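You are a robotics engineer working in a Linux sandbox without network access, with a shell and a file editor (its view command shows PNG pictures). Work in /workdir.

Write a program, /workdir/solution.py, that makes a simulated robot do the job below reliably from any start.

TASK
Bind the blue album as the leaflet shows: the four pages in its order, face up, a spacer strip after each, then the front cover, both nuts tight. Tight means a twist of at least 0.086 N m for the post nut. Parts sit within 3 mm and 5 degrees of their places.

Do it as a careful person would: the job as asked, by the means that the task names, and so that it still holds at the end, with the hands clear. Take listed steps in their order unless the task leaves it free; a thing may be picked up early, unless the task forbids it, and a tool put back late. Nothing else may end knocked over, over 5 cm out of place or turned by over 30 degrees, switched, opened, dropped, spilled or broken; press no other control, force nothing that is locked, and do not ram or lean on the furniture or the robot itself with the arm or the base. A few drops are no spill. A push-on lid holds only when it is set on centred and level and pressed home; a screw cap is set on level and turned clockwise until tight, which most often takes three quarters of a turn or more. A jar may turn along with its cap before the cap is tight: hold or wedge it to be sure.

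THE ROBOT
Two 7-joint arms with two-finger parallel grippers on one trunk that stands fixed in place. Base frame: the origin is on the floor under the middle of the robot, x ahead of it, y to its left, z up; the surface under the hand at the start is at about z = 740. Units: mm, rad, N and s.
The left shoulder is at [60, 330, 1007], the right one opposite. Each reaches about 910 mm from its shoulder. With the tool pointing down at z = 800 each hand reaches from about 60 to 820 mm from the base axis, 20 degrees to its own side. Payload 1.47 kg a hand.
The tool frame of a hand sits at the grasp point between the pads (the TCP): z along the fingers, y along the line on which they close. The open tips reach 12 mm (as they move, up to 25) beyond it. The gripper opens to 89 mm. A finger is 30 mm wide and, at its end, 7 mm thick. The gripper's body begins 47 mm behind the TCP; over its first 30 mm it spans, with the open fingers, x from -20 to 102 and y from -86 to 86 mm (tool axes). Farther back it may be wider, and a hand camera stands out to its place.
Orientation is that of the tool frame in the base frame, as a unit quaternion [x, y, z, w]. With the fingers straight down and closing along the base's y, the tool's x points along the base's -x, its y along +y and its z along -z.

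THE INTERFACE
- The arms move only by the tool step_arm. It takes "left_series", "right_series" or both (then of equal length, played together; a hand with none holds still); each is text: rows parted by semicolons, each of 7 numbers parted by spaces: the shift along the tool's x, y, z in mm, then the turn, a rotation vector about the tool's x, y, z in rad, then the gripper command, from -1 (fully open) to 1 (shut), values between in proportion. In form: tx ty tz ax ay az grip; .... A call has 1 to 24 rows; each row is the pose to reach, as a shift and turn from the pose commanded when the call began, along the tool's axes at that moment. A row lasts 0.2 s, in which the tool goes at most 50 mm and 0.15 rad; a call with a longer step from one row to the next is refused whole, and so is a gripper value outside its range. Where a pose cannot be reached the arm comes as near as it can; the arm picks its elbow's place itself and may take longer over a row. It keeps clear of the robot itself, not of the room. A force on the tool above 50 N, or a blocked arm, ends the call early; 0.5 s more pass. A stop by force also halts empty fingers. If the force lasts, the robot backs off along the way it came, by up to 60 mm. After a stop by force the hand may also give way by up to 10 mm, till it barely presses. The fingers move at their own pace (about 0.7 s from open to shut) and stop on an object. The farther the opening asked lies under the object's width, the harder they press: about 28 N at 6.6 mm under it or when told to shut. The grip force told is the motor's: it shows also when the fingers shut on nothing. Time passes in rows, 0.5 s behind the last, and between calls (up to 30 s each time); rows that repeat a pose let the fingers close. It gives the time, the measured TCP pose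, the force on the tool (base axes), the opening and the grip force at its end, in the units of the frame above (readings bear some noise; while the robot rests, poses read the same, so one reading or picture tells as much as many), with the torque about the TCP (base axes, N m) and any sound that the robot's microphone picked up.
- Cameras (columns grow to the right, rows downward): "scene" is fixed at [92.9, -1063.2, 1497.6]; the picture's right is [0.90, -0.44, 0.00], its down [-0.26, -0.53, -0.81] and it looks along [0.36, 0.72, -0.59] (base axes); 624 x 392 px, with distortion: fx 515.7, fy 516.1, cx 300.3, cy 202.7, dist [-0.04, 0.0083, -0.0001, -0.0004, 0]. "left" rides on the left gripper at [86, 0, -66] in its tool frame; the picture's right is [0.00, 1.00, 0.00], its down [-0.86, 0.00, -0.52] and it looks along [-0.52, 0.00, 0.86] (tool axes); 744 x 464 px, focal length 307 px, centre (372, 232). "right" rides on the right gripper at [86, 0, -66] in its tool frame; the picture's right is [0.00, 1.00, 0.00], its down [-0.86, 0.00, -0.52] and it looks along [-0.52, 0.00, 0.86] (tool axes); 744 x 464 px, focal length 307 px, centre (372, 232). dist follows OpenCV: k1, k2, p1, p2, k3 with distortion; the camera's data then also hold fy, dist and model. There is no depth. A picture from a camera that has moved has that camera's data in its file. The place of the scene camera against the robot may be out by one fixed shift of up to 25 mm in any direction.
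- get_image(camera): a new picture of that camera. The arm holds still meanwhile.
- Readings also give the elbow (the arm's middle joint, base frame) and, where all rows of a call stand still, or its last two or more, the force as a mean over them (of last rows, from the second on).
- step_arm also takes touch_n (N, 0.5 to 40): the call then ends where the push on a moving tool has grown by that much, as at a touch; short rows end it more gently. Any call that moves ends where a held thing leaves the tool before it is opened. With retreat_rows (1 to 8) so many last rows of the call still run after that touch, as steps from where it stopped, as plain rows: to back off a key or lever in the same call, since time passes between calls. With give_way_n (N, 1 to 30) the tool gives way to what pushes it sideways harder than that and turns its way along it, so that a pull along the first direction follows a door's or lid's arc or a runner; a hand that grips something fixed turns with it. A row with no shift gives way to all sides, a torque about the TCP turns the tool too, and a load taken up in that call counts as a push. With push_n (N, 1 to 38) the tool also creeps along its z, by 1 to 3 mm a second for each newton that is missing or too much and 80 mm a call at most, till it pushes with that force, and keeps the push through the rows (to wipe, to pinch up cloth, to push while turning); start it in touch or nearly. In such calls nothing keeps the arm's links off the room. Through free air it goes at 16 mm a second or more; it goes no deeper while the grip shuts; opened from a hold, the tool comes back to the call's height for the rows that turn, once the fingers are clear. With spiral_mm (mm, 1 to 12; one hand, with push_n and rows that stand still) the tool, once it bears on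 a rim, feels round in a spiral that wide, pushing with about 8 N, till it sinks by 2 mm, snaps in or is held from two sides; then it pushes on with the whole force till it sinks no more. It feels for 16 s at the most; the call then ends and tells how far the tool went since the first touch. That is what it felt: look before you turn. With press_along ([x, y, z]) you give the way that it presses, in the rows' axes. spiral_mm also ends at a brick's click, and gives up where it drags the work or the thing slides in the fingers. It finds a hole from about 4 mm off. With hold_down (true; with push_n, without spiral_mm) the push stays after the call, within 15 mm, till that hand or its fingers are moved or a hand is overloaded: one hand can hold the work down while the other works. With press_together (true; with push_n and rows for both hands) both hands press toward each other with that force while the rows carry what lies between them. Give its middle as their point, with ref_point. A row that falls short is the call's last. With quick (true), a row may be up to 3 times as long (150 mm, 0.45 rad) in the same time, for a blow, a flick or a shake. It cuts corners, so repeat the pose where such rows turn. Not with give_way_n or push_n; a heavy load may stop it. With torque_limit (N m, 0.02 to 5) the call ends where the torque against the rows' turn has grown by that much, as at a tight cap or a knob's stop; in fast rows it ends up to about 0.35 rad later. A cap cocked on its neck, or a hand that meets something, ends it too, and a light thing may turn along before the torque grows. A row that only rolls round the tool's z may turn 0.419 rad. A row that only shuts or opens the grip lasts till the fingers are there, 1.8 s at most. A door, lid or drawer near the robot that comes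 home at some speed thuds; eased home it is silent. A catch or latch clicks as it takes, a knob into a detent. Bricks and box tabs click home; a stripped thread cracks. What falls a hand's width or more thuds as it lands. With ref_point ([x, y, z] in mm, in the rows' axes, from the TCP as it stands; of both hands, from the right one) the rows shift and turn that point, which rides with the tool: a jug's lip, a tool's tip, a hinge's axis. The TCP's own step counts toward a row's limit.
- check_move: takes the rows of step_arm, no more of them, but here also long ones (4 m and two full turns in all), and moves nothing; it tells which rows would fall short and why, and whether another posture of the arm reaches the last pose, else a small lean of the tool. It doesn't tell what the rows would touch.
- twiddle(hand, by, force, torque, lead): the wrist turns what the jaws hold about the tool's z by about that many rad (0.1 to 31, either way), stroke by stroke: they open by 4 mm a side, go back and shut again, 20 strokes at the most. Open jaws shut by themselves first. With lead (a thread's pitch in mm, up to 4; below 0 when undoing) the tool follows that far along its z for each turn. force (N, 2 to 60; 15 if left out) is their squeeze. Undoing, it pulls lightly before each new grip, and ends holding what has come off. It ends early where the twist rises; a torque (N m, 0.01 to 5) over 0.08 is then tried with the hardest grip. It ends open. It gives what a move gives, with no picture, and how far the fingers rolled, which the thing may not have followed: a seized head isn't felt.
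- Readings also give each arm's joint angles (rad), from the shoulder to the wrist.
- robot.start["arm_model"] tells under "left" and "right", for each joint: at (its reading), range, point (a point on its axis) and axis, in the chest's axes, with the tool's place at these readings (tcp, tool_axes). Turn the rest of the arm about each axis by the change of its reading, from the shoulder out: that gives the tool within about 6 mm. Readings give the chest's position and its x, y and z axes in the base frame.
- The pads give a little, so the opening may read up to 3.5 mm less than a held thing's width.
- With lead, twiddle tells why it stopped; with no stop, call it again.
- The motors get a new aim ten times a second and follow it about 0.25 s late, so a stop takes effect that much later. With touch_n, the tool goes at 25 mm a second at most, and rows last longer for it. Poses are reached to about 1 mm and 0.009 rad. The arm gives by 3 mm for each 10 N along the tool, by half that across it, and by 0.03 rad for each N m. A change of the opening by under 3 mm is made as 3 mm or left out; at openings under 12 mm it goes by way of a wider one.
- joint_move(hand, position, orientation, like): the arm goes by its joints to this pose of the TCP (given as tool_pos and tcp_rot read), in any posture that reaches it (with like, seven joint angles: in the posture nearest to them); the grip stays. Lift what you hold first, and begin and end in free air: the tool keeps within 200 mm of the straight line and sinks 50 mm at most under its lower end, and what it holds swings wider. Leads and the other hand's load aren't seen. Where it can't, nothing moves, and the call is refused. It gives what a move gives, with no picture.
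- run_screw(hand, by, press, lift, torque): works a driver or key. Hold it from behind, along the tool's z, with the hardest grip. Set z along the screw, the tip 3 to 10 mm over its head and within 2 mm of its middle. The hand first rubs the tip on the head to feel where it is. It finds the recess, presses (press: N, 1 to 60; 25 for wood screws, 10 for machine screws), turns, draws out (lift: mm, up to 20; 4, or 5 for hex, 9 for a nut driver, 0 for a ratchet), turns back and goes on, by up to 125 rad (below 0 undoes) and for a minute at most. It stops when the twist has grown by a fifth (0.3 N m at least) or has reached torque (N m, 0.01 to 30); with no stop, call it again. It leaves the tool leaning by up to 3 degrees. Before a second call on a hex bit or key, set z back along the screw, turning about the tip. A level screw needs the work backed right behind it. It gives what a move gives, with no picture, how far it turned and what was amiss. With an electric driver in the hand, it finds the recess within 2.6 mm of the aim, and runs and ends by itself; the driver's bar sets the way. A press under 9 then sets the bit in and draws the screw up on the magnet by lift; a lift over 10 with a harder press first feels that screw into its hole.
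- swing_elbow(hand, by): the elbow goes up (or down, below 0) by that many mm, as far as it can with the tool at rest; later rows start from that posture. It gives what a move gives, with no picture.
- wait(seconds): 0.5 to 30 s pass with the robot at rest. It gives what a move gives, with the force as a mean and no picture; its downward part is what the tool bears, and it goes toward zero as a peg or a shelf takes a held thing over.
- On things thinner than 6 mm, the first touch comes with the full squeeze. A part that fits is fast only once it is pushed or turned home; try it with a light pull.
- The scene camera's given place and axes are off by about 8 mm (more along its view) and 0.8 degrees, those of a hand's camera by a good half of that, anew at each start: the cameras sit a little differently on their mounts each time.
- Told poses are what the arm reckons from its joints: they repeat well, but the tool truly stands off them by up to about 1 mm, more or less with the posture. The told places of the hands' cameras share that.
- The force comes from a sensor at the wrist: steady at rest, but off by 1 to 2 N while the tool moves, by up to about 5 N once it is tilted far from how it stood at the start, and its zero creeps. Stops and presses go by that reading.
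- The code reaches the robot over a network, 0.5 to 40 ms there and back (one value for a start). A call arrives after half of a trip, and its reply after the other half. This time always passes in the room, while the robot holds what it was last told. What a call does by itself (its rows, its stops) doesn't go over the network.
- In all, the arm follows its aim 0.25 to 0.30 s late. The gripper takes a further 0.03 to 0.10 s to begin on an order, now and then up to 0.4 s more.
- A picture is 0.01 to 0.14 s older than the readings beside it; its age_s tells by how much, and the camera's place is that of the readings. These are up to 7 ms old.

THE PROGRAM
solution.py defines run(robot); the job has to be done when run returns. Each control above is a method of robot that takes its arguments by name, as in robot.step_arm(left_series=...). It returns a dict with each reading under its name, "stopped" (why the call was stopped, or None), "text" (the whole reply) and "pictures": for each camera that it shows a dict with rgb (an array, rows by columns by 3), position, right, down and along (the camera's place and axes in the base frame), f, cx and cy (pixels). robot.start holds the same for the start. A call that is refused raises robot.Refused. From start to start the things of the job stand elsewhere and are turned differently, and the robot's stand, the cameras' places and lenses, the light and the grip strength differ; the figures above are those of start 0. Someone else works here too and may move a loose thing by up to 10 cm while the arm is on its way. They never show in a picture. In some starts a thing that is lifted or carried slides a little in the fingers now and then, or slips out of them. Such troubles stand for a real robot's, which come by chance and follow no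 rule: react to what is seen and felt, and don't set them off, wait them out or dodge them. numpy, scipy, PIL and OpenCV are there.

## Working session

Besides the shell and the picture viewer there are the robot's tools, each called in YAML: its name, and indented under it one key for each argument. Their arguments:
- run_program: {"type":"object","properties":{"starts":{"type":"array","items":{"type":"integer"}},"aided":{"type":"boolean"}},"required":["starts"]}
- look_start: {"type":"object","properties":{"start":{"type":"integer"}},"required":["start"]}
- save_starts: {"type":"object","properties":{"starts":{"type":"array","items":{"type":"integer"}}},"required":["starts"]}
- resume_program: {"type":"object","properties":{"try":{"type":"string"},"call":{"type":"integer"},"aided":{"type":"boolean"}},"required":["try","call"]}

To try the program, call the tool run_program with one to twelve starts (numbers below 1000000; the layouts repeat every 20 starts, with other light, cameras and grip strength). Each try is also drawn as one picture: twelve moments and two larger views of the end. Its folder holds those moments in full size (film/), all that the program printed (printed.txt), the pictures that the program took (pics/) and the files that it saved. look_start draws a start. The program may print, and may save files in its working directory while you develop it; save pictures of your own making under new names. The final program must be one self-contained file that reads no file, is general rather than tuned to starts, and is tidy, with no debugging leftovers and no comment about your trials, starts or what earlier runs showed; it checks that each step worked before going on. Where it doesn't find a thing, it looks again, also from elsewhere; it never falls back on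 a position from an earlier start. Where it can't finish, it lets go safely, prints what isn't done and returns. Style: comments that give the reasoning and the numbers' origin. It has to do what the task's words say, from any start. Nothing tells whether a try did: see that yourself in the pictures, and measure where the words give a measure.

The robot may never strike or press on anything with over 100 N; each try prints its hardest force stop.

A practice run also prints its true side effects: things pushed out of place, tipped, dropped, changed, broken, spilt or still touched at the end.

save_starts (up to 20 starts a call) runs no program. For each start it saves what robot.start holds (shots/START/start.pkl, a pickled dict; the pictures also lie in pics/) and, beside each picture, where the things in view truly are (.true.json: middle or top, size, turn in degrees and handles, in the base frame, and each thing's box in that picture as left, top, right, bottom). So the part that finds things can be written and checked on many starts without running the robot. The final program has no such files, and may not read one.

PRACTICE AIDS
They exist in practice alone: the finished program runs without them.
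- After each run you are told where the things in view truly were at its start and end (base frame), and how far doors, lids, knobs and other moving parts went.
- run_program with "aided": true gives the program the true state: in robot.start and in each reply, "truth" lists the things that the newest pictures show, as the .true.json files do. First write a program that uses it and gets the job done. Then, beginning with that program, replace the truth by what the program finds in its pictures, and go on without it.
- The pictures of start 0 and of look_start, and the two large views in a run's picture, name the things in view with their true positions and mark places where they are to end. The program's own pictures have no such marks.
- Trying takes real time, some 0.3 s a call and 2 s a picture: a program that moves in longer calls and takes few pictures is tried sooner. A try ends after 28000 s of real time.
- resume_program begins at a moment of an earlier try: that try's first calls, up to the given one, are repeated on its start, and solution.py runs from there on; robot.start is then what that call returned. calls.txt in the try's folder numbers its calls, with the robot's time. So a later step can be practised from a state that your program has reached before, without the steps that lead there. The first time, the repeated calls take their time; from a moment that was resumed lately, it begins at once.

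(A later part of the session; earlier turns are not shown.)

run_program:
  starts: [114,115,116,117,118,119,120,121]

```text
start 114: the program ran to its end; ended at 1122 s after 487 calls; force stops 0; side effects: none; picture: runs/039_start114/film.png
truly, at the start (base frame, mm): pink page middle [335.0, -114.0, 755.0], turned -88.0 degrees; spacer strip middle [335.0, -245.0, 753.0], turned -87.0 degrees; yellow page middle [490.0, 316.0, 755.0], turned -93.0 degrees; spacer strip middle [366.0, 458.0, 753.0], turned 52.0 degrees; black page middle [490.0, -114.0, 755.0], turned -92.0 degrees; spacer strip middle [491.0, -262.0, 753.0], turned -121.0 degrees; teal page middle [335.0, 316.0, 755.0], turned -87.0 degrees; spacer strip middle [483.0, 452.0, 753.0], turned -136.0 degrees; front cover middle [322.0, 100.0, 755.0], turned -92.0 degrees; post nut middle [398.0, -13.0, 757.0], turned -90.0 degrees; post nut middle [398.0, 213.0, 757.0], turned -90.0 degrees; back cover middle [485.0, 100.0, 781.0], turned -90.0 degrees; grey project board middle [410.0, 100.0, 747.0], turned -90.0 degrees; album leaflet middle [738.0, 189.0, 873.0], turned -81.0 degrees; napkin middle [680.0, 661.0, 767.0], its own corners [[578.0, 767.0, 785.0], [617.0, 630.0, 740.0], [772.0, 566.0, 748.0], [831.0, 647.0, 755.0]], 23% lying open
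truly, at the end (base frame, mm): pink page middle [485.0, 101.0, 759.0], turned -90.0 degrees; yellow page middle [485.0, 101.0, 771.0], turned -90.0 degrees; black page middle [486.0, 101.0, 783.0], turned -90.0 degrees; teal page middle [486.0, 100.0, 795.0], turned -90.0 degrees; front cover middle [485.0, 100.0, 807.0], turned -91.0 degrees; post nut middle [517.0, 168.0, 813.0], turned -120.0 degrees; post nut middle [453.0, 168.0, 813.0], turned -108.0 degrees; grey project board middle [410.0, 100.0, 747.0], turned -90.0 degrees; back cover middle [485.0, 100.0, 781.0], turned -90.0 degrees; album leaflet middle [738.0, 189.0, 873.0], turned -81.0 degrees
The album is bound and both nuts are tight.

start 115: the program ran to its end; ended at 1137 s after 497 calls; force stops 0; side effects: none; picture: runs/039_start115/film.png
truly, at the start (base frame, mm): pink page middle [385.0, -164.0, 755.0], turned -88.0 degrees; spacer strip middle [417.0, -302.0, 753.0], turned 66.0 degrees; yellow page middle [540.0, 266.0, 755.0], turned -93.0 degrees; spacer strip middle [385.0, 395.0, 753.0], turned -92.0 degrees; black page middle [540.0, -164.0, 755.0], turned -92.0 degrees; spacer strip middle [540.0, -295.0, 753.0], turned -93.0 degrees; teal page middle [385.0, 266.0, 755.0], turned -87.0 degrees; spacer strip middle [540.0, 395.0, 753.0], turned -88.0 degrees; front cover middle [372.0, 50.0, 755.0], turned -92.0 degrees; post nut middle [448.0, -63.0, 757.0], turned -90.0 degrees; post nut middle [448.0, 163.0, 757.0], turned -90.0 degrees; grey project board middle [460.0, 50.0, 747.0], turned -90.0 degrees; back cover middle [535.0, 50.0, 781.0], turned -90.0 degrees; album leaflet middle [780.0, 45.0, 873.0], turned -97.0 degrees
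truly, at the end (base frame, mm): pink page middle [534.0, 51.0, 759.0], turned -91.0 degrees; yellow page middle [535.0, 52.0, 771.0], turned -91.0 degrees; black page middle [535.0, 51.0, 783.0], turned -90.0 degrees; teal page middle [536.0, 51.0, 795.0], turned -90.0 degrees; front cover middle [534.0, 50.0, 807.0], turned -91.0 degrees; post nut middle [567.0, 118.0, 813.0], turned -152.0 degrees; post nut middle [503.0, 118.0, 813.0], turned -118.0 degrees; grey project board middle [460.0, 50.0, 747.0], turned -90.0 degrees; back cover middle [535.0, 50.0, 781.0], turned -90.0 degrees
The album is bound and both nuts are tight.

start 116: the program ran to its end; ended at 1267 s after 576 calls; force stops 0; side effects: none; picture: runs/039_start116/film.png
truly, at the start (base frame, mm): pink page middle [385.0, -214.0, 755.0], turned -88.0 degrees; spacer strip middle [385.0, -345.0, 753.0], turned -87.0 degrees; yellow page middle [540.0, 216.0, 755.0], turned -93.0 degrees; spacer strip middle [385.0, 345.0, 753.0], turned -92.0 degrees; black page middle [540.0, -214.0, 755.0], turned -92.0 degrees; spacer strip middle [540.0, -345.0, 753.0], turned -93.0 degrees; teal page middle [385.0, 216.0, 755.0], turned -87.0 degrees; spacer strip middle [540.0, 345.0, 753.0], turned -88.0 degrees; front cover middle [372.0, 0.0, 755.0], turned -92.0 degrees; post nut middle [448.0, -113.0, 757.0], turned -90.0 degrees; post nut middle [448.0, 113.0, 757.0], turned -90.0 degrees; grey project board middle [460.0, 0.0, 747.0], turned -90.0 degrees; back cover middle [535.0, 0.0, 781.0], turned -90.0 degrees; album leaflet middle [791.0, -77.0, 873.0], turned -89.0 degrees
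truly, at the end (base frame, mm): pink page middle [534.0, 2.0, 759.0], turned -90.0 degrees; yellow page middle [535.0, 2.0, 771.0], turned -90.0 degrees; black page middle [535.0, 2.0, 783.0], turned -90.0 degrees; teal page middle [535.0, 2.0, 795.0], turned -90.0 degrees; front cover middle [535.0, 1.0, 807.0], turned -90.0 degrees; post nut middle [567.0, 69.0, 813.0], turned -110.0 degrees; post nut middle [503.0, 69.0, 813.0], turned 8.0 degrees; grey project board middle [460.0, 0.0, 747.0], turned -90.0 degrees; back cover middle [535.0, 1.0, 781.0], turned -90.0 degrees; napkin middle [730.0, 561.0, 767.0], its own corners [[629.0, 667.0, 785.0], [667.0, 530.0, 740.0], [822.0, 466.0, 748.0], [881.0, 547.0, 755.0]], 23% lying open
The album is bound and both nuts are tight.

start 117: the program ran to its end; ended at 1063 s after 475 calls; force stops 0; side effects: none; picture: runs/039_start117/film.png
truly, at the start (base frame, mm): pink page middle [385.0, -214.0, 755.0], turned -88.0 degrees; spacer strip middle [402.0, -335.0, 753.0], turned 77.0 degrees; yellow page middle [556.0, 231.0, 755.0], turned -36.0 degrees; spacer strip middle [385.0, 345.0, 753.0], turned -92.0 degrees; black page middle [540.0, -214.0, 755.0], turned -92.0 degrees; spacer strip middle [540.0, -345.0, 753.0], turned -93.0 degrees; teal page middle [385.0, 216.0, 755.0], turned -87.0 degrees; spacer strip middle [540.0, 345.0, 753.0], turned -88.0 degrees; front cover middle [372.0, 0.0, 755.0], turned -92.0 degrees; post nut middle [448.0, -113.0, 757.0], turned -90.0 degrees; post nut middle [448.0, 113.0, 757.0], turned -90.0 degrees; grey project board middle [460.0, 0.0, 747.0], turned -90.0 degrees; back cover middle [535.0, 0.0, 781.0], turned -90.0 degrees
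truly, at the end (base frame, mm): pink page middle [535.0, 1.0, 759.0], turned -90.0 degrees; yellow page middle [535.0, 2.0, 771.0], turned -90.0 degrees; black page middle [535.0, 1.0, 783.0], turned -90.0 degrees; teal page middle [535.0, 1.0, 795.0], turned -90.0 degrees; front cover middle [535.0, 0.0, 807.0], turned -90.0 degrees; post nut middle [567.0, 68.0, 813.0], turned -117.0 degrees; post nut middle [503.0, 68.0, 813.0], turned -123.0 degrees; grey project board middle [460.0, 0.0, 747.0], turned -90.0 degrees; back cover middle [535.0, 0.0, 781.0], turned -90.0 degrees; napkin middle [730.0, 561.0, 767.0], its own corners [[629.0, 667.0, 785.0], [667.0, 530.0, 740.0], [822.0, 466.0, 748.0], [881.0, 547.0, 755.0]], 23% lying open
The album is bound and both nuts are tight.

start 118: the program ran to its end; ended at 2217 s after 912 calls; force stops 0; side effects: none; picture: runs/039_start118/film.png
truly, at the start (base frame, mm): pink page middle [330.0, -182.0, 755.0], turned 77.0 degrees; spacer strip middle [335.0, -295.0, 753.0], turned -87.0 degrees; yellow page middle [490.0, 266.0, 755.0], turned -93.0 degrees; spacer strip middle [335.0, 395.0, 753.0], turned -92.0 degrees; black page middle [490.0, -164.0, 755.0], turned -92.0 degrees; spacer strip middle [488.0, -309.0, 753.0], turned 179.0 degrees; teal page middle [335.0, 266.0, 755.0], turned -87.0 degrees; spacer strip middle [492.0, 413.0, 753.0], turned -171.0 degrees; front cover middle [322.0, 50.0, 755.0], turned -92.0 degrees; post nut middle [398.0, -63.0, 757.0], turned -90.0 degrees; post nut middle [398.0, 163.0, 757.0], turned -90.0 degrees; back cover middle [485.0, 50.0, 781.0], turned -90.0 degrees; grey project board middle [410.0, 50.0, 747.0], turned -90.0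 degrees; album leaflet middle [715.0, -57.0, 873.0], turned -83.0 degrees
truly, at the end (base frame, mm): pink page middle [487.0, 51.0, 759.0], turned -89.0 degrees; yellow page middle [485.0, 51.0, 771.0], turned -90.0 degrees; black page middle [485.0, 52.0, 783.0], turned -90.0 degrees; teal page middle [486.0, 51.0, 795.0], turned -89.0 degrees; front cover middle [486.0, 50.0, 807.0], turned -90.0 degrees; post nut middle [517.0, 118.0, 813.0], turned 168.0 degrees; post nut middle [453.0, 118.0, 813.0], turned -140.0 degrees; grey project board middle [410.0, 50.0, 747.0], turned -90.0 degrees; back cover middle [485.0, 50.0, 781.0], turned -90.0 degrees; napkin middle [680.0, 611.0, 767.0], its own corners [[579.0, 717.0, 785.0], [617.0, 580.0, 740.0], [772.0, 516.0, 748.0], [831.0, 597.0, 755.0]], 23% lying open
The album is bound and both nuts are tight.

start 119: the program ran to its end; ended at 1069 s after 477 calls; force stops 0; side effects: none; picture: runs/039_start119/film.png
truly, at the start (base frame, mm): pink page middle [435.0, -214.0, 755.0], turned -88.0 degrees; spacer strip middle [435.0, -345.0, 753.0], turned -87.0 degrees; yellow page middle [590.0, 216.0, 755.0], turned -93.0 degrees; spacer strip middle [435.0, 345.0, 753.0], turned -92.0 degrees; black page middle [590.0, -214.0, 755.0], turned -92.0 degrees; spacer strip middle [590.0, -345.0, 753.0], turned -93.0 degrees; teal page middle [435.0, 216.0, 755.0], turned -87.0 degrees; spacer strip middle [590.0, 345.0, 753.0], turned -88.0 degrees; front cover middle [422.0, 0.0, 755.0], turned -92.0 degrees; post nut middle [498.0, -113.0, 757.0], turned -90.0 degrees; post nut middle [498.0, 113.0, 757.0], turned -90.0 degrees; grey project board middle [510.0, 0.0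, 747.0], turned -90.0 degrees; back cover middle [585.0, 0.0, 781.0], turned -90.0 degrees
truly, at the end (base frame, mm): pink page middle [585.0, 0.0, 759.0], turned -90.0 degrees; spacer strip middle [585.0, 68.0, 760.0], turned -90.0 degrees; yellow page middle [585.0, 1.0, 771.0], turned -90.0 degrees; spacer strip middle [585.0, 68.0, 784.0], turned -90.0 degrees; black page middle [586.0, 1.0, 783.0], turned -90.0 degrees; spacer strip middle [585.0, 68.0, 772.0], turned 90.0 degrees; teal page middle [586.0, 1.0, 795.0], turned -90.0 degrees; front cover middle [584.0, 0.0, 807.0], turned -90.0 degrees; post nut middle [617.0, 68.0, 813.0], turned 154.0 degrees; post nut middle [553.0, 68.0, 813.0], turned -121.0 degrees; grey project board middle [510.0, 0.0, 747.0], turned -90.0 degrees
The album is bound and both nuts are tight.

start 120: the program ran to its end; ended at 1207 s after 542 calls; force stops 0; side effects: none; picture: runs/039_start120/film.png
truly, at the start (base frame, mm): pink page middle [435.0, -264.0, 755.0], turned -88.0 degrees; spacer strip middle [435.0, -395.0, 753.0], turned -87.0 degrees; yellow page middle [590.0, 166.0, 755.0], turned -93.0 degrees; spacer strip middle [435.0, 295.0, 753.0], turned -92.0 degrees; black page middle [590.0, -264.0, 755.0], turned -92.0 degrees; spacer strip middle [590.0, -395.0, 753.0], turned -93.0 degrees; teal page middle [435.0, 166.0, 755.0], turned -87.0 degrees; spacer strip middle [590.0, 295.0, 753.0], turned -88.0 degrees; front cover middle [422.0, -50.0, 755.0], turned -92.0 degrees; post nut middle [498.0, -163.0, 757.0], turned -90.0 degrees; post nut middle [498.0, 63.0, 757.0], turned -90.0 degrees; grey project board middle [510.0, -50.0, 747.0], turned -90.0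 degrees; back cover middle [585.0, -50.0, 781.0], turned -90.0 degrees; album leaflet middle [793.0, -128.0, 873.0], turned -92.0 degrees
truly, at the end (base frame, mm): pink page middle [584.0, -48.0, 759.0], turned -90.0 degrees; spacer strip middle [585.0, 18.0, 760.0], turned -90.0 degrees; yellow page middle [585.0, -48.0, 771.0], turned -90.0 degrees; spacer strip middle [585.0, 18.0, 784.0], turned -90.0 degrees; black page middle [585.0, -49.0, 783.0], turned -90.0 degrees; spacer strip middle [586.0, 19.0, 772.0], turned -90.0 degrees; teal page middle [586.0, -48.0, 795.0], turned -90.0 degrees; front cover middle [585.0, -50.0, 807.0], turned -91.0 degrees; post nut middle [617.0, 18.0, 813.0], turned -72.0 degrees; post nut middle [553.0, 18.0, 813.0], turned -144.0 degrees; grey project board middle [510.0, -50.0, 747.0], turned -90.0 degrees; back cover middle [585.0, -50.0, 781.0], turned -90.0 degrees
The album is bound and both nuts are tight.

start 121: the program ran to its end; ended at 1220 s after 552 calls; force stops 0; side effects: none; picture: runs/039_start121/film.png
truly, at the start (base frame, mm): pink page middle [435.0, -264.0, 755.0], turned -88.0 degrees; spacer strip middle [435.0, -395.0, 753.0], turned -87.0 degrees; yellow page middle [590.0, 166.0, 755.0], turned -93.0 degrees; spacer strip middle [435.0, 295.0, 753.0], turned -92.0 degrees; black page middle [590.0, -264.0, 755.0], turned -92.0 degrees; spacer strip middle [590.0, -395.0, 753.0], turned -93.0 degrees; teal page middle [435.0, 166.0, 755.0], turned -87.0 degrees; spacer strip middle [590.0, 295.0, 753.0], turned -88.0 degrees; front cover middle [422.0, -50.0, 755.0], turned -92.0 degrees; post nut middle [498.0, -163.0, 757.0], turned -90.0 degrees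; post nut middle [498.0, 63.0, 757.0], turned -90.0 degrees; grey project board middle [510.0, -50.0, 747.0], turned -90.0 degrees; back cover middle [585.0, -50.0, 781.0], turned -90.0 degrees; album leaflet middle [808.0, -63.0, 873.0], turned -86.0 degrees
truly, at the end (base frame, mm): pink page middle [585.0, -49.0, 759.0], turned -90.0 degrees; spacer strip middle [585.0, 19.0, 760.0], turned -90.0 degrees; yellow page middle [585.0, -48.0, 771.0], turned -90.0 degrees; spacer strip middle [585.0, 18.0, 784.0], turned -90.0 degrees; black page middle [585.0, -49.0, 783.0], turned -90.0 degrees; spacer strip middle [585.0, 18.0, 772.0], turned -90.0 degrees; teal page middle [585.0, -48.0, 795.0], turned -90.0 degrees; front cover middle [586.0, -49.0, 807.0], turned -90.0 degrees; post nut middle [617.0, 18.0, 813.0], turned 137.0 degrees; post nut middle [553.0, 18.0, 813.0], turned -127.0 degrees; grey project board middle [510.0, -50.0, 747.0], turned -90.0 degrees; back cover middle [585.0, -50.0, 781.0], turned -90.0 degrees
The album is bound and both nuts are tight.
```

```bash
cd /workdir && cp -r src src_v4 && ls && cat mk.sh && wc -l src/*.py && cat src/p1_vision.py
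```

```text
L
__pycache__
a1.py
a2.py
a3.py
a4.py
a5.py
ba.py
ba2.py
base.py
cal7.pkl
dev.py
ed.py
ex1.py
ex2.py
ex3.py
good_019.py
mk.sh
mkstate.py
mont.py
mount1.pkl
o1.py
o2.py
o3.py
o4.py
o9.pkl
pics
poses1.pkl
runs
shots
solution.py
src
src_v1
src_v2
src_v3
src_v4
start0
summ.py
t1.py
t10.py
t11.py
t12.py
t13.py
t14.py
t15.py
t16.py
t2.py
t3.py
t4.py
t5.py
t6.py
t7.py
t8.py
t9.py
tab.py
v
v1.py
v2.py
v3.py
v4.py
#!/bin/sh
cd /workdir; cat src/p1_vision.py src/p2_parts.py src/p3_hand.py src/p4_job.py src/dbg.py $1 > solution.py; python3 -m py_compile solution.py && wc -l solution.py
   24 src/chaos.py
   36 src/dbg.py
    8 src/e1.py
   22 src/e2.py
    9 src/e3.py
   48 src/exp.py
  312 src/p1_vision.py
  205 src/p2_parts.py
  203 src/p3_hand.py
  651 src/p4_job.py
    4 src/st10.py
   12 src/state.py
    8 src/x.py
 1542 total
import itertools

import cv2
import numpy as np
from scipy.ndimage import gaussian_filter1d
from scipy.optimize import least_squares
from scipy.spatial.transform import Rotation

# ---------------------------------------------------------------- poses (4 x 4, mm)


def pose(at=(0, 0, 0), turn=(0, 0, 0)):
    """The pose with this place and this rotation vector (rad)."""
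    T = np.eye(4)
    T[:3, :3] = Rotation.from_rotvec(turn).as_matrix()
    T[:3, 3] = at
    return T


def level(x, y, z, yaw=0.0):
    """A level pose, turned by yaw degrees."""
    return pose((x, y, z), (0, 0, np.radians(yaw)))


def shifted(T, x=0.0, y=0.0, z=0.0):
    """T moved along the base's axes."""
    return pose((x, y, z)) @ T


def inv(T):
    return np.linalg.inv(T)


def apply(T, points):
    return np.asarray(points, float) @ T[:3, :3].T + T[:3, 3]


def distance(A, B):
    return np.linalg.norm(A[:3, 3] - B[:3, 3])


def turn_of(T):
    return Rotation.from_matrix(T[:3, :3]).as_rotvec()


def yaw_of(T):
    return np.degrees(np.arctan2(T[1, 0] - T[0, 1], T[0, 0] + T[1, 1]))


def tilt_of(T):
    return np.degrees(np.arccos(np.clip(T[2, 2], -1, 1)))


def wrap(degrees, period=360):
    return (degrees + period / 2) % period - period / 2


def grid(xs, ys, z=0.0):
    """Points on a plane, as rows (ys) by columns (xs) by 3."""
    x, y = np.meshgrid(xs, ys)
    return np.dstack([x, y, np.full(x.shape, z)])


# ---------------------------------------------------------------- edge models
# An edge model is an array of rows: point (3), outward normal (3), sign, foot. The sign is 1
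# where the inside is the brighter side, -1 where it is the darker, 0 where that depends on
# what lies behind. An edge with foot 1 counts only if its side wall faces the camera, one with
# foot -1 only if it doesn't: of a thin wall just the outer edge can be told.


def polygon(corners, z=0.0, sign=0, foot=0, pitch=4.0):
    """Edge points along an anticlockwise polygon; the corners, where edges blur, are left out."""
    corners = np.asarray(corners, float)
    rows = []
    for a, b in zip(corners, np.roll(corners, -1, 0)):
        length = np.linalg.norm(b - a)
        along = (b - a) / length
        count = max(2, round(length / pitch))
        for s in np.linspace(2, length - 2, count):
            rows.append([*(a + s * along), z, along[1], -along[0], 0, sign, foot])
    return np.array(rows)


def rectangle(x0, x1, y0, y1, **how):
    return polygon([(x0, y0), (x1, y0), (x1, y1), (x0, y1)], **how)


def hexagon(x, y, flats, **how):
    """A hexagon, flats mm across, with two of its flats facing along y."""
    a = np.radians(np.arange(6) * 60)
    return polygon(np.c_[np.cos(a), np.sin(a)] * flats / np.sqrt(3) + (x, y), **how)


def circle(x, y, radius, z=0.0, sign=0, foot=0, count=14):
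    a = np.arange(count) * 2 * np.pi / count
    return np.array([[x + radius * c, y + radius * s, z, c, s, 0, sign, foot]
                     for c, s in zip(np.cos(a), np.sin(a))])


def slab(x0, x1, y0, y1, thick, pitch):
    """A sheet's silhouette."""
    return np.vstack([rectangle(x0, x1, y0, y1, foot=-1, pitch=pitch),
                      rectangle(x0, x1, y0, y1, z=-thick, foot=1, pitch=pitch)])


def printed_hexagon(x, y, flats, width, z=0.0):
    """A bright line along a hexagon: an outer and an inner edge."""
    return np.vstack([hexagon(x, y, flats + width, z=z, sign=1, pitch=6),
                      hexagon(x, y, flats - width, z=z, sign=-1, pitch=6)])


def photo(outer, inner):
    """A photo's white border."""
    return np.vstack([rectangle(*outer, sign=1), rectangle(*inner, sign=-1)])


def upper_edges(model):
    """The edges in or near the plane of a part's top."""
    return model[(np.abs(model[:, 2]) < 7) & (model[:, 7] < 1)]


# The parts' measures were taken from rectified close-ups. A part's frame lies on its top face,
# midway between its holes; x runs through the holes, a sheet reaches out along -y.
POST_X = 32.0        # posts and holes are 64 mm apart
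POST_HEIGHT = 60.0   # above the back cover's face
BACK_THICK = 4.0
BOSS_Y, BOSS_FLATS, BOSS_HEIGHT = -82.0, 30.0, 9.0   # the hexagon on every sheet: its handle
HOLES = np.vstack([circle(x, 0, 3.7) for x in (-POST_X, POST_X)])
BOSS = printed_hexagon(0, BOSS_Y, 15.6, 1.1, z=BOSS_HEIGHT)
PAGE = np.vstack([slab(-55, 55, -144, 10, 3, pitch=6), HOLES, BOSS])
PAGE_A = np.vstack([PAGE, photo((-43.3, 12.8, -61.4, -13.7), (-37.8, 9.6, -58.1, -17.0)),
                    photo((0.2, 45.4, -138.3, -100.9), (5.0, 42.6, -135.3, -103.7))])
PAGE_B = np.vstack([PAGE, photo((-12.4, 44.1, -61.4, -13.7), (-6.7, 40.9, -58.1, -17.0)),
                    photo((-44.6, 0.2, -138.3, -100.9), (-40.0, -2.6, -135.3, -103.7))])
COVER = np.vstack([slab(-58, 58, -148, 12, 4, pitch=4), HOLES, BOSS] + [
    printed_hexagon(x, y, 29.6, 1.6)
    for x, y in ((30, -65.4), (30, -98.6), (0.5, -48.9), (0.5, -115.2))])
STRIP = np.vstack([rectangle(-52, 52, -9, 9, pitch=2.5), HOLES,
                   rectangle(-52, 52, -9, 9, z=-9, foot=1)])
STRIP_EDGE = np.vstack([rectangle(-52, 52, -4.5, 4.5, pitch=2.5),
                        rectangle(-52, 52, -4.5, 4.5, z=-18, foot=1)])
# Of a nut, what faces up shines, and the rest hardly shows. Upright that is its top; upside
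# down its head's underside, hub and bore; on its side the walls of head (toward -x) and hub.
NUT = circle(0, 0, 12.1, count=48)
NUT_BELOW = np.vstack([circle(0, 0, 12.1, count=32), circle(0, 0, 3.2, z=6, sign=-1)])
NUT_SIDE = polygon([(-5, -12), (5, -12), (5, -7.5), (11, -7.5), (11, 7.5), (5, 7.5), (5, 12),
                    (-5, 12)], pitch=1.5)   # its frame lies 6 mm over the axis
NUT_SIDE[:, 2] = np.sqrt(np.where(NUT_SIDE[:, 0] > 5, 7.5, 12) ** 2 - NUT_SIDE[:, 1] ** 2) - 6
# The back cover: its cream endpaper, and its rim, whose wide side tells where the posts are.
ENDPAPER = rectangle(-52, 52, -142, -12, sign=1, pitch=3)
BACK = np.vstack([ENDPAPER, rectangle(-58, 58, -148, 12, pitch=12)])

# ---------------------------------------------------------------- seeing


def finger_reach(width):
    """How far the tips stand beyond the TCP at this opening (felt on a table top)."""
    return np.interp(width, (0, 26, 40, 60, 89), (25.0, 25.2, 24.4, 21.3, 12.4))


# A finger's pad and the links behind it, as boxes. From and to: along the tool's x, outward from
# the pad's face, and back from the tip.
FINGER = (((-16, 17), (-1, 8), (-1, 42)), ((-16, 19), (-1, 13), (13, 45)),
          ((-14, 22), (0, 24), (30, 58)), ((-14, 22), (5, 60), (50, 75)))


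class View:
    """A hand camera's picture with the camera's pose; the fingers' region is masked."""

    def __init__(self, picture, camera, tool, width, cast=1.0):
        self.rgb = (picture["rgb"] / cast).astype(np.float32)
        self.focal = picture["f"]
        self.centre = np.array([picture["cx"], picture["cy"]]) - 0.5   # to pixel indices
        self.camera, self.tool = camera, tool
        self.free = np.ones(self.rgb.shape[:2], np.uint8)
        tip = finger_reach(width)
        for side, box in itertools.product((-1, 1), FINGER):
            corners = [(x, side * (width / 2 + y), tip - z) for x, y, z in itertools.product(*box)]
            hull = cv2.convexHull(self.project(apply(tool, corners)).astype(np.int32))
            cv2.fillConvexPoly(self.free, hull, 0)

    def project(self, points):
        """Pixels of base points; those behind the camera land far outside the picture."""
        q = apply(inv(self.camera), points)
        return np.where(q[..., 2:] > 5, self.focal * q[..., :2] / np.maximum(q[..., 2:], 5)
                        + self.centre, -1e4)

    def sample(self, pixels, image=None):
        pixels = np.asarray(pixels, np.float32)
        return cv2.remap(self.rgb if image is None else image, pixels[..., 0], pixels[..., 1],
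                         cv2.INTER_LINEAR)

    def sees(self, pixels):
        return self.sample(np.reshape(pixels, (1, -1, 2)), self.free)[0] > 0

    def colour(self, T, points):
        """The median colour at these points of a part, or None if few of them show."""
        pixels = self.project(apply(T, points)).reshape(-1, 2)
        seen = self.sees(pixels)
        if seen.mean() < 0.25:
            return None
        return np.median(self.sample(pixels[seen][None])[0], 0) + 1

    def search(self, model, plane, half, yaws, count=1, cell=1.5):
        """Where the model fits best on a plane, within half mm of the plane's origin.

        The picture is rectified onto the plane and the model's edge directions are correlated
        with the picture's. Directions of log-colour gradients don't depend on the light.
        Gives (score, pose) pairs, best first; 1 would be a perfect match.
        """
        model = upper_edges(model)
        middle = (model[:, :2].min(0) + model[:, :2].max(0)) / 2
        points = (model[:, :2] - middle) @ (1, 1j) / cell
        normals = model[:, 3:5] @ (1, 1j)
        radius, span = int(np.abs(points).max()) + 2, int(half / cell)
        size = 2 * (radius + span) + 1
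        axis = (np.arange(2 * size) - size + 0.5) * cell / 2   # twice as fine, against aliasing
        pixels = self.project(apply(plane, grid(axis, axis)))
        flat = cv2.resize(self.sample(pixels), (size, size), interpolation=cv2.INTER_AREA)
        seen = cv2.erode(self.sample(pixels, self.free)[::2, ::2], np.ones((5, 5)))
        flat = np.log(flat + 10)
        slope = (cv2.Sobel(flat, -1, 1, 0) + 1j * cv2.Sobel(flat, -1, 0, 1)) / 8
        # Squaring makes an edge and its opposite alike; a slope of 4 % a cell counts half.
        field = (slope ** 2).mean(2) / ((np.abs(slope) ** 2).mean(2) + 0.04 ** 2) * seen
        field = cv2.GaussianBlur(np.dstack([field.real, field.imag]).astype(np.float32), (0, 0), 0.6)
        best = np.full((2 * span + 1,) * 2, -1, np.float32)
        best_yaw = np.zeros_like(best)
        for yaw in yaws:
            spin = np.exp(1j * np.radians(yaw))
            at, way = points * spin, (normals * spin) ** 2 / len(points)
            stamp = np.zeros((2 * radius + 1, 2 * radius + 1, 2), np.float32)
            np.add.at(stamp, (np.rint(at.imag).astype(int) + radius,
                              np.rint(at.real).astype(int) + radius), np.c_[way.real, way.imag])
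            score = cv2.matchTemplate(field, stamp, cv2.TM_CCORR)
            best_yaw[score > best] = yaw
            best = np.maximum(best, score)
        found = []
        for _ in range(count):
            row, column = np.unravel_index(best.argmax(), best.shape)
            T = level((column - span) * cell, (row - span) * cell, 0, best_yaw[row, column])
            found.append((float(best[row, column]), plane @ T @ pose((*-middle, 0))))
            cv2.circle(best, (int(column), int(row)), int(12 / cell), -1, -1)
        return found

    def edges(self, model, T, reach):
        """For each model point in sight: the nearest clear edge across it, within reach px."""
        points, normals = apply(T, model[:, :3]), model[:, 3:6] @ T[:3, :3].T
        facing = np.sign(((self.camera[:3, 3] - points) * normals).sum(1) - 10)
        pixels = self.project(points)
        along = self.project(points + 0.1 * np.cross(T[:3, 2], normals)) - pixels
        along /= np.linalg.norm(along, axis=1, keepdims=True) + 1e-9
        across = along[:, ::-1] * (1, -1)
        across *= np.sign(((self.project(points + 0.1 * normals) - pixels) * across).sum(1))[:, None]
        shown = ((facing * model[:, 7] >= 0) & self.sees(pixels + (reach + 1) * across)
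                 & self.sees(pixels - (reach + 1) * across))
        model, pixels, along, across = model[shown], pixels[shown], along[shown], across[shown]
        if not len(model):
            return model, pixels, across, np.zeros(0), np.zeros(0)
        steps = np.arange(-reach - 2.5, reach + 2.51, 0.5)
        line = pixels[:, None] + steps[:, None] * across[:, None]
        profile = sum(self.sample(line + k * along[:, None]) for k in (-1.5, -0.5, 0.5, 1.5)) / 4
        slope = gaussian_filter1d(profile, 1.4, axis=1, order=1, mode="nearest") * 2
        sign = model[:, 6:7]
        strength = np.where(sign == 0, np.sqrt((slope ** 2).mean(2)), -sign * slope.mean(2))
        before, here, after = strength[:, :-2], strength[:, 1:-1], strength[:, 2:]
        steps = steps[1:-1]
        # Contrast against the local brightness; past 15 % a pixel an edge is as good as any.
        contrast = here / (profile.mean(2)[:, 1:-1] + 20)
        merit = np.tanh(contrast / 0.15) * np.exp(-0.5 * (steps / (0.8 * reach)) ** 2)
        merit *= (here >= before) & (here > after) & (np.abs(steps) <= reach)
        pick = np.arange(len(model)), merit.argmax(1)
        bend = np.minimum(before[pick] - 2 * here[pick] + after[pick], -1e-6)
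        offset = steps[pick[1]] + np.clip(0.25 * (before[pick] - after[pick]) / bend, -0.25, 0.25)
        trust = np.clip((contrast[pick] - 0.015) / 0.035, 0, 1) * (merit[pick] > 0)
        return model, pixels, across, offset, trust


def fit(views, model, T, slack, reaches=(6, 4, 3, 2, 2), shift=(0, 0, 0)):
    """Refines a part's pose on the edges in one or more views; gives the pose and its support.

    slack says how far T may be off: mm along and degrees about the part's own axes. The fit
    starts from T with this shift. The support is the share of the model's points in sight that
    have an edge within a pixel; in the two best views, as the part may be hidden in others.
    """
    slack = np.array(slack, float) * np.repeat((1, np.pi / 180), 3)
    hub = pose((*model[:, :2].mean(0), 0))
    change = np.append(shift, np.zeros(3))

    def moved(step):
        return T @ hub @ pose(step[:3], step[3:]) @ inv(hub)

    def miss(step):
        at = moved(step)
        return np.concatenate([((view.project(apply(at, points[:, :3])) - pixels) * across).sum(1)
                               - offset for view, points, pixels, across, offset, _ in sights])

    for reach in reaches:
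        sights = [(view, *view.edges(model, moved(change), reach)) for view in views]
        sights = [sight for sight in sights if len(sight[1]) >= 0.25 * len(model)]
        if len(sights) < min(2, len(views)):
            return T, 0.0
        trust = np.concatenate([sight[-1] for sight in sights])
        for _ in range(4):
            error = miss(change)
            slopes = np.array([miss(change + 1e-3 * e) - error for e in np.eye(6)]).T / 1e-3
            weight = trust / (1 + (error / (0.25 * reach)) ** 2) ** 2
            change = change - np.linalg.solve(
                slopes.T @ (weight[:, None] * slopes) + np.diag(slack ** -2),
                slopes.T @ (weight * error) + change / slack ** 2)
    hits = np.split(trust * (np.abs(miss(change)) < 1),
                    np.cumsum([len(sight[1]) for sight in sights])[:-1])
    return moved(change), float(np.mean(sorted(map(np.mean, hits))[-2:]))
```

```bash
cd /workdir && cat src/p2_parts.py
```

```text
# ---------------------------------------------------------------- the parts

# Colours as the hand cameras show them once the endpaper is balanced to its cream.
COLOURS = {"pink": (175, 85, 135), "yellow": (191, 167, 83), "black": (60, 60, 61),
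           "teal": (60, 141, 146), "blue": (57, 65, 93), "wood": (164, 130, 93),
           "steel": (151, 150, 152), "cream": (205, 200, 180)}


def off_colour(rgb, name):
    """How far a colour is from a named one in log colour; brightness doesn't count."""
    return np.inf if rgb is None else float(np.std(np.log(np.divide(rgb, COLOURS[name]))))


class Kind:
    """A kind of loose part, in one of the ways that it can lie: how it looks and is held."""

    def __init__(self, name, colour, model, thick, width, period=360, proper=None):
        self.name, self.colour, self.model, self.thick = name, colour, model, thick
        self.width = width     # between the pads
        self.period = period   # the least turn (degrees) after which it looks the same
        self.proper = proper or self   # the same part, lying the right way up
        self.is_sheet = width == BOSS_FLATS
        low, high = model[:, :2].min(0), model[:, :2].max(0)
        self.middle = np.append((low + high) / 2, 0)
        self.corners = grid(*np.array([low, high]).T).reshape(-1, 3)
        self.top = grid(*np.linspace(low, high, 24).T).reshape(-1, 3)   # what a hand can run into
        if self.is_sheet:
            self.top = np.vstack([self.top, hexagon(0, BOSS_Y, BOSS_FLATS, z=BOSS_HEIGHT)[:, :3]])
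        outline = upper_edges(model[model[:, 6] == 0])
        self.face = outline[:, :3] - 4 * outline[:, 3:6]   # the margin: it is plain on all parts
        # Where the finger tips go: beside a sheet's boss, or down at another part's foot.
        self.handle = pose((0, BOSS_Y, 0) if self.is_sheet else (0, 0, -thick))

    def slack(self, shift, lift, tilt):
        """How far a fit may move it; a round part has no turn, and one view of a nut no tilt."""
        tilt = tilt if self.proper is not POST_NUT or tilt > 5 else 0.3
        return shift, shift, lift, tilt, tilt, 5 if self.period > 90 else 0.01

    def has_colour(self, view, T):
        """Whether the part at T has this kind's colour. Light and shade shift one by up to 0.06."""
        rgb = view.colour(T, self.face)
        nearest = min(off_colour(rgb, kind.colour) for kind in KINDS)
        if off_colour(rgb, self.colour) >= min(nearest + 0.03, 0.15):
            return False
        if self.proper is not POST_NUT:
            return True
        # A square of the board's grid is as wide and as grey as a nut. But it is within 6 % of
        # what lies round it, and a nut differs by 35 % or more.
        middle = view.sample(view.project(apply(T, grid(range(-5, 6), range(-5, 6))))) + 1
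        around = view.colour(T, circle(0, 0, 17, count=24)[:, :3])
        if around is not None and np.abs(np.log(middle / around)).mean() < 0.15:
            return False
        # Upside down, a nut has the same rim as upright, but shows its dark bore.
        return self is not POST_NUT or np.percentile(middle.mean(2), 4) > 0.6 * rgb.mean()

    def locate(self, view, T, slack, shifts):
        """The best fit from T and from T shifted in these ways, and its support.

        A single start may take a wall's foot for its top edge. Of like fits the nearest wins.
        """
        fits = [(*fit([view], self.model, T, self.slack(*slack), shift=shift), np.linalg.norm(shift))
                for shift in shifts]
        return max(fits, key=lambda found: found[1] - 0.015 * found[2])[:2]

    def confirm(self, view, T, slack):
        """The part's pose if it lies within about 5 mm of T, else None.

        True fits mostly have a support over 0.75, false ones under 0.5.
        """
        T, support = self.locate(view, T, slack, grid((0, -3, 3), (0, -3, 3)).reshape(-1, 3))
        log('confirm', self.name, round(support, 2), show(T), self.has_colour(view, T))  #DBG
        return T if support > 0.6 and self.has_colour(view, T) else None


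PAGES = {colour: Kind(colour + " page", colour, model, 3, BOSS_FLATS) for colour, model in
         (("pink", PAGE_A), ("yellow", PAGE_B), ("black", PAGE_A), ("teal", PAGE_B))}
FRONT = Kind("front cover", "blue", COVER, 4, BOSS_FLATS)
SPACER = Kind("spacer strip", "wood", STRIP, 9, 18, period=180)
POST_NUT = Kind("post nut", "steel", NUT, 16, 24.5, period=4)
KINDS = [*PAGES.values(), FRONT, SPACER, POST_NUT]
ON_EDGE = Kind("strip on its edge", "wood", STRIP_EDGE, 18, 9, period=180, proper=SPACER)
UPSET = [ON_EDGE, Kind("nut on its side", "steel", NUT_SIDE, 18, 24.5, proper=POST_NUT),
         Kind("nut upside down", "steel", NUT_BELOW, 10, 24.5, period=4, proper=POST_NUT)]


def candidates(view, kind, plane, half, count):
    """Scored guesses at parts whose top lies in this plane, within half mm of its origin."""
    guesses = view.search(kind.model, plane, half, range(0, kind.period, 4), count,
                          cell=2 if kind.is_sheet else 1.5)
    # A nut scores over 0.65; the squares of the board's grid, which are as wide, up to 0.45.
    return [guess for guess in guesses if kind is not POST_NUT or guess[0] > 0.55]


def coincide(kind, T, other, U):
    """Whether two sightings may be of one thing. A strip also fits when slid along itself."""
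    length = 17 if POST_NUT in (kind.proper, other.proper) else 55
    return np.all(np.abs((inv(U) @ T)[:2, 3]) < (length, 17))


def best_fits(views, guesses, slack, reaches):
    """Fits (kind, pose) guesses; of those that hold up, the best one claims each place."""
    found = []
    for kind, T in guesses:
        T, support = fit(views, kind.model, T, kind.slack(*slack), reaches)
        if len(views) > 1 and support > 0.55: log('  fit', kind.name, round(support, 2), show(T), [kind.has_colour(view, T) for view in views])  #DBG
        if support > 0.7 and np.mean([kind.has_colour(view, T) for view in views]) >= 0.5:
            found.append((kind.is_sheet, support, kind, T))
    parts = []   # sheets go first, as their spines can pass for strips
    for *_, kind, T in sorted(found, key=lambda entry: entry[:2], reverse=True):
        if not any(coincide(kind, T, *part) for part in parts):
            parts.append((kind, T))
    return parts


def find_lying(view, centre, half):
    """All parts that lie level within half mm of centre, a pose on the surface that bears them."""
    guesses = [(kind, T) for kind in KINDS for _, T in candidates(
        view, kind, centre @ pose((0, 0, kind.thick)), half, 2 if kind.is_sheet else 5)]
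    return best_fits([view], guesses, (5, 1, 1), (6, 4, 3, 2, 2))


def guesses_askew(views, wanted, centre, tilt):
    """Guesses at parts of one kind: within 100 mm of centre, tilted by tilt +- 15 degrees."""
    lean = np.radians(tilt)
    ways = np.linspace(0, 2 * np.pi, 6 + tilt // 5 if tilt else 1, endpoint=False)
    # Up to the posts' tips. Planes 20 mm apart miss a part's size in the picture by 4 % at most.
    heights = np.arange(-100 * np.sin(lean), 70 + 70 * np.sin(lean), 20)
    planes = [centre @ pose(turn=lean * np.array([np.cos(way), np.sin(way), 0])) @ pose((0, 0, z))
              for way in ways for z in heights]
    kinds = [wanted] + [kind for kind in UPSET if kind.proper is wanted and not tilt]
    for kind, view in itertools.product(kinds, views[::2] if tilt else views):
        scored = [(score, T) for plane in planes for score, T in view.search(
            kind.model, plane @ pose((0, 0, kind.thick)), 100, range(0, kind.period, 6), 3,
            cell=3 if kind.is_sheet else 1.5)
            if -15 < T[2, 3] - centre[2, 3] < 100 and kind.has_colour(view, T)]
        spots = []   # each thing turns up in many planes: two guesses a spot in the picture will do
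        for _, T in sorted(scored, key=lambda guess: -guess[0]):
            spot = view.project(apply(T, kind.middle))
            if len(spots) < 8 and sum(np.linalg.norm(spot - other) < 15 for other in spots) < 2:
                spots.append(spot)
                yield kind, T


def find_askew(views, wanted, centre, tilts):
    """Parts of one kind near centre that lie on anything, at about these tilts."""
    guesses = [guess for tilt in tilts for guess in guesses_askew(views, wanted, centre, tilt)]
    return best_fits(views, guesses, (8, 15, 10), (12, 8, 6, 4, 3, 2, 2))


# ---------------------------------------------------------------- the leaflet
# The leaflet's frame lies in the middle of its lower edge, x to the reader's right, y up the
# sheet, which leans at 60 degrees. Its steps stand in rows of five panels.
PANEL = np.array([81.6, 88.3])


def panel(step):
    """The middle of a step's panel."""
    row, column = divmod(step - 1, 5)
    return PANEL * (column - 2, 2.5 - row) + (0, 8)


def find_leaflet(view, ink, album):
    """The pose beyond the album at which the ink best matches the layout, and that match."""
    cell = 4.0
    xs, ys = np.arange(-204, 205, cell), np.arange(12, 270, cell)
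    drawings = [(*panel(step) - (0, 11), 35, 23) for step in range(1, 12)]
    drawings += [(-38, 50, 48, 33), (124, 46, 54, 38)]   # the bound album's two pictures
    x, y, _ = grid(xs, ys).transpose(2, 0, 1)
    layout = sum(np.hypot((x - cx) / rx, (y - cy) / ry) < 1 for cx, cy, rx, ry in drawings)
    band = grid(np.arange(-504, 505, cell), ys)   # 300 mm more to either side
    best = None, -1
    for ahead, yaw in itertools.product(np.arange(80, 280, 5), np.arange(-30, 31, 2.5)):
        T = level(album[0, 3] + ahead, album[1, 3] - 70, album[2, 3] - 13, yaw - 90) \
            @ pose(turn=(np.radians(60), 0, 0))   # its foot is on the table, 13 mm lower
        match = cv2.matchTemplate(view.sample(view.project(apply(T, band)), ink),
                                  layout.astype(np.float32), cv2.TM_CCOEFF_NORMED)[0]
        if match.max() > best[1]:
            best = T @ pose((cell * match.argmax() - 300, 0, 0)), match.max()
    return best


def read_leaflet(view, album):
    """The leaflet's pose and the pages in its order (steps 2, 4, 6, 8); None if that isn't clear."""
    # Dividing by the paper round each pixel takes out shadows and the colour of the light.
    smooth = cv2.GaussianBlur(view.rgb, (0, 0), 0.7) + 1
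    tint = smooth / cv2.morphologyEx(smooth, cv2.MORPH_CLOSE, np.ones((45, 45)))
    T, match = find_leaflet(view, np.minimum(1 - tint.min(2), 0.5) * view.free, album)
    # The new page is a slanted patch in the middle of its panel; each pixel there votes for
    # the nearest page colour, or for none if it is nearer the pale colours of the photos.
    patch = grid(np.linspace(-28, 28, 25), np.linspace(-11, 11, 11)).reshape(1, -1, 3) \
        @ np.array([[1, -0.17, 0], [0.35, 1, 0], [0, 0, 1]])
    palette = np.array([COLOURS[name] for name in PAGES] + [(190, 190, 190), (150, 120, 100)]) / 255
    votes = []
    for step in (2, 4, 6, 8):
        pixels = view.project(apply(T, patch + (*panel(step) - (2, 1), 0)))
        seen = view.sample(pixels, tint)[0][view.sees(pixels)]
        nearest = np.linalg.norm(seen[:, None] - palette, axis=2).argmin(1)
        votes.append(np.bincount(nearest, minlength=6)[:4] / patch.shape[1])
    order = np.argmax(votes, axis=1)
    log('leaflet', round(float(match), 2), show(T), np.round(votes, 2).tolist())  #DBG
    if match < 0.45 or len(set(order)) < 4 or np.max(votes, axis=1).min() < 0.12:
        return None
    return T, [list(PAGES.values())[k] for k in order]
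```

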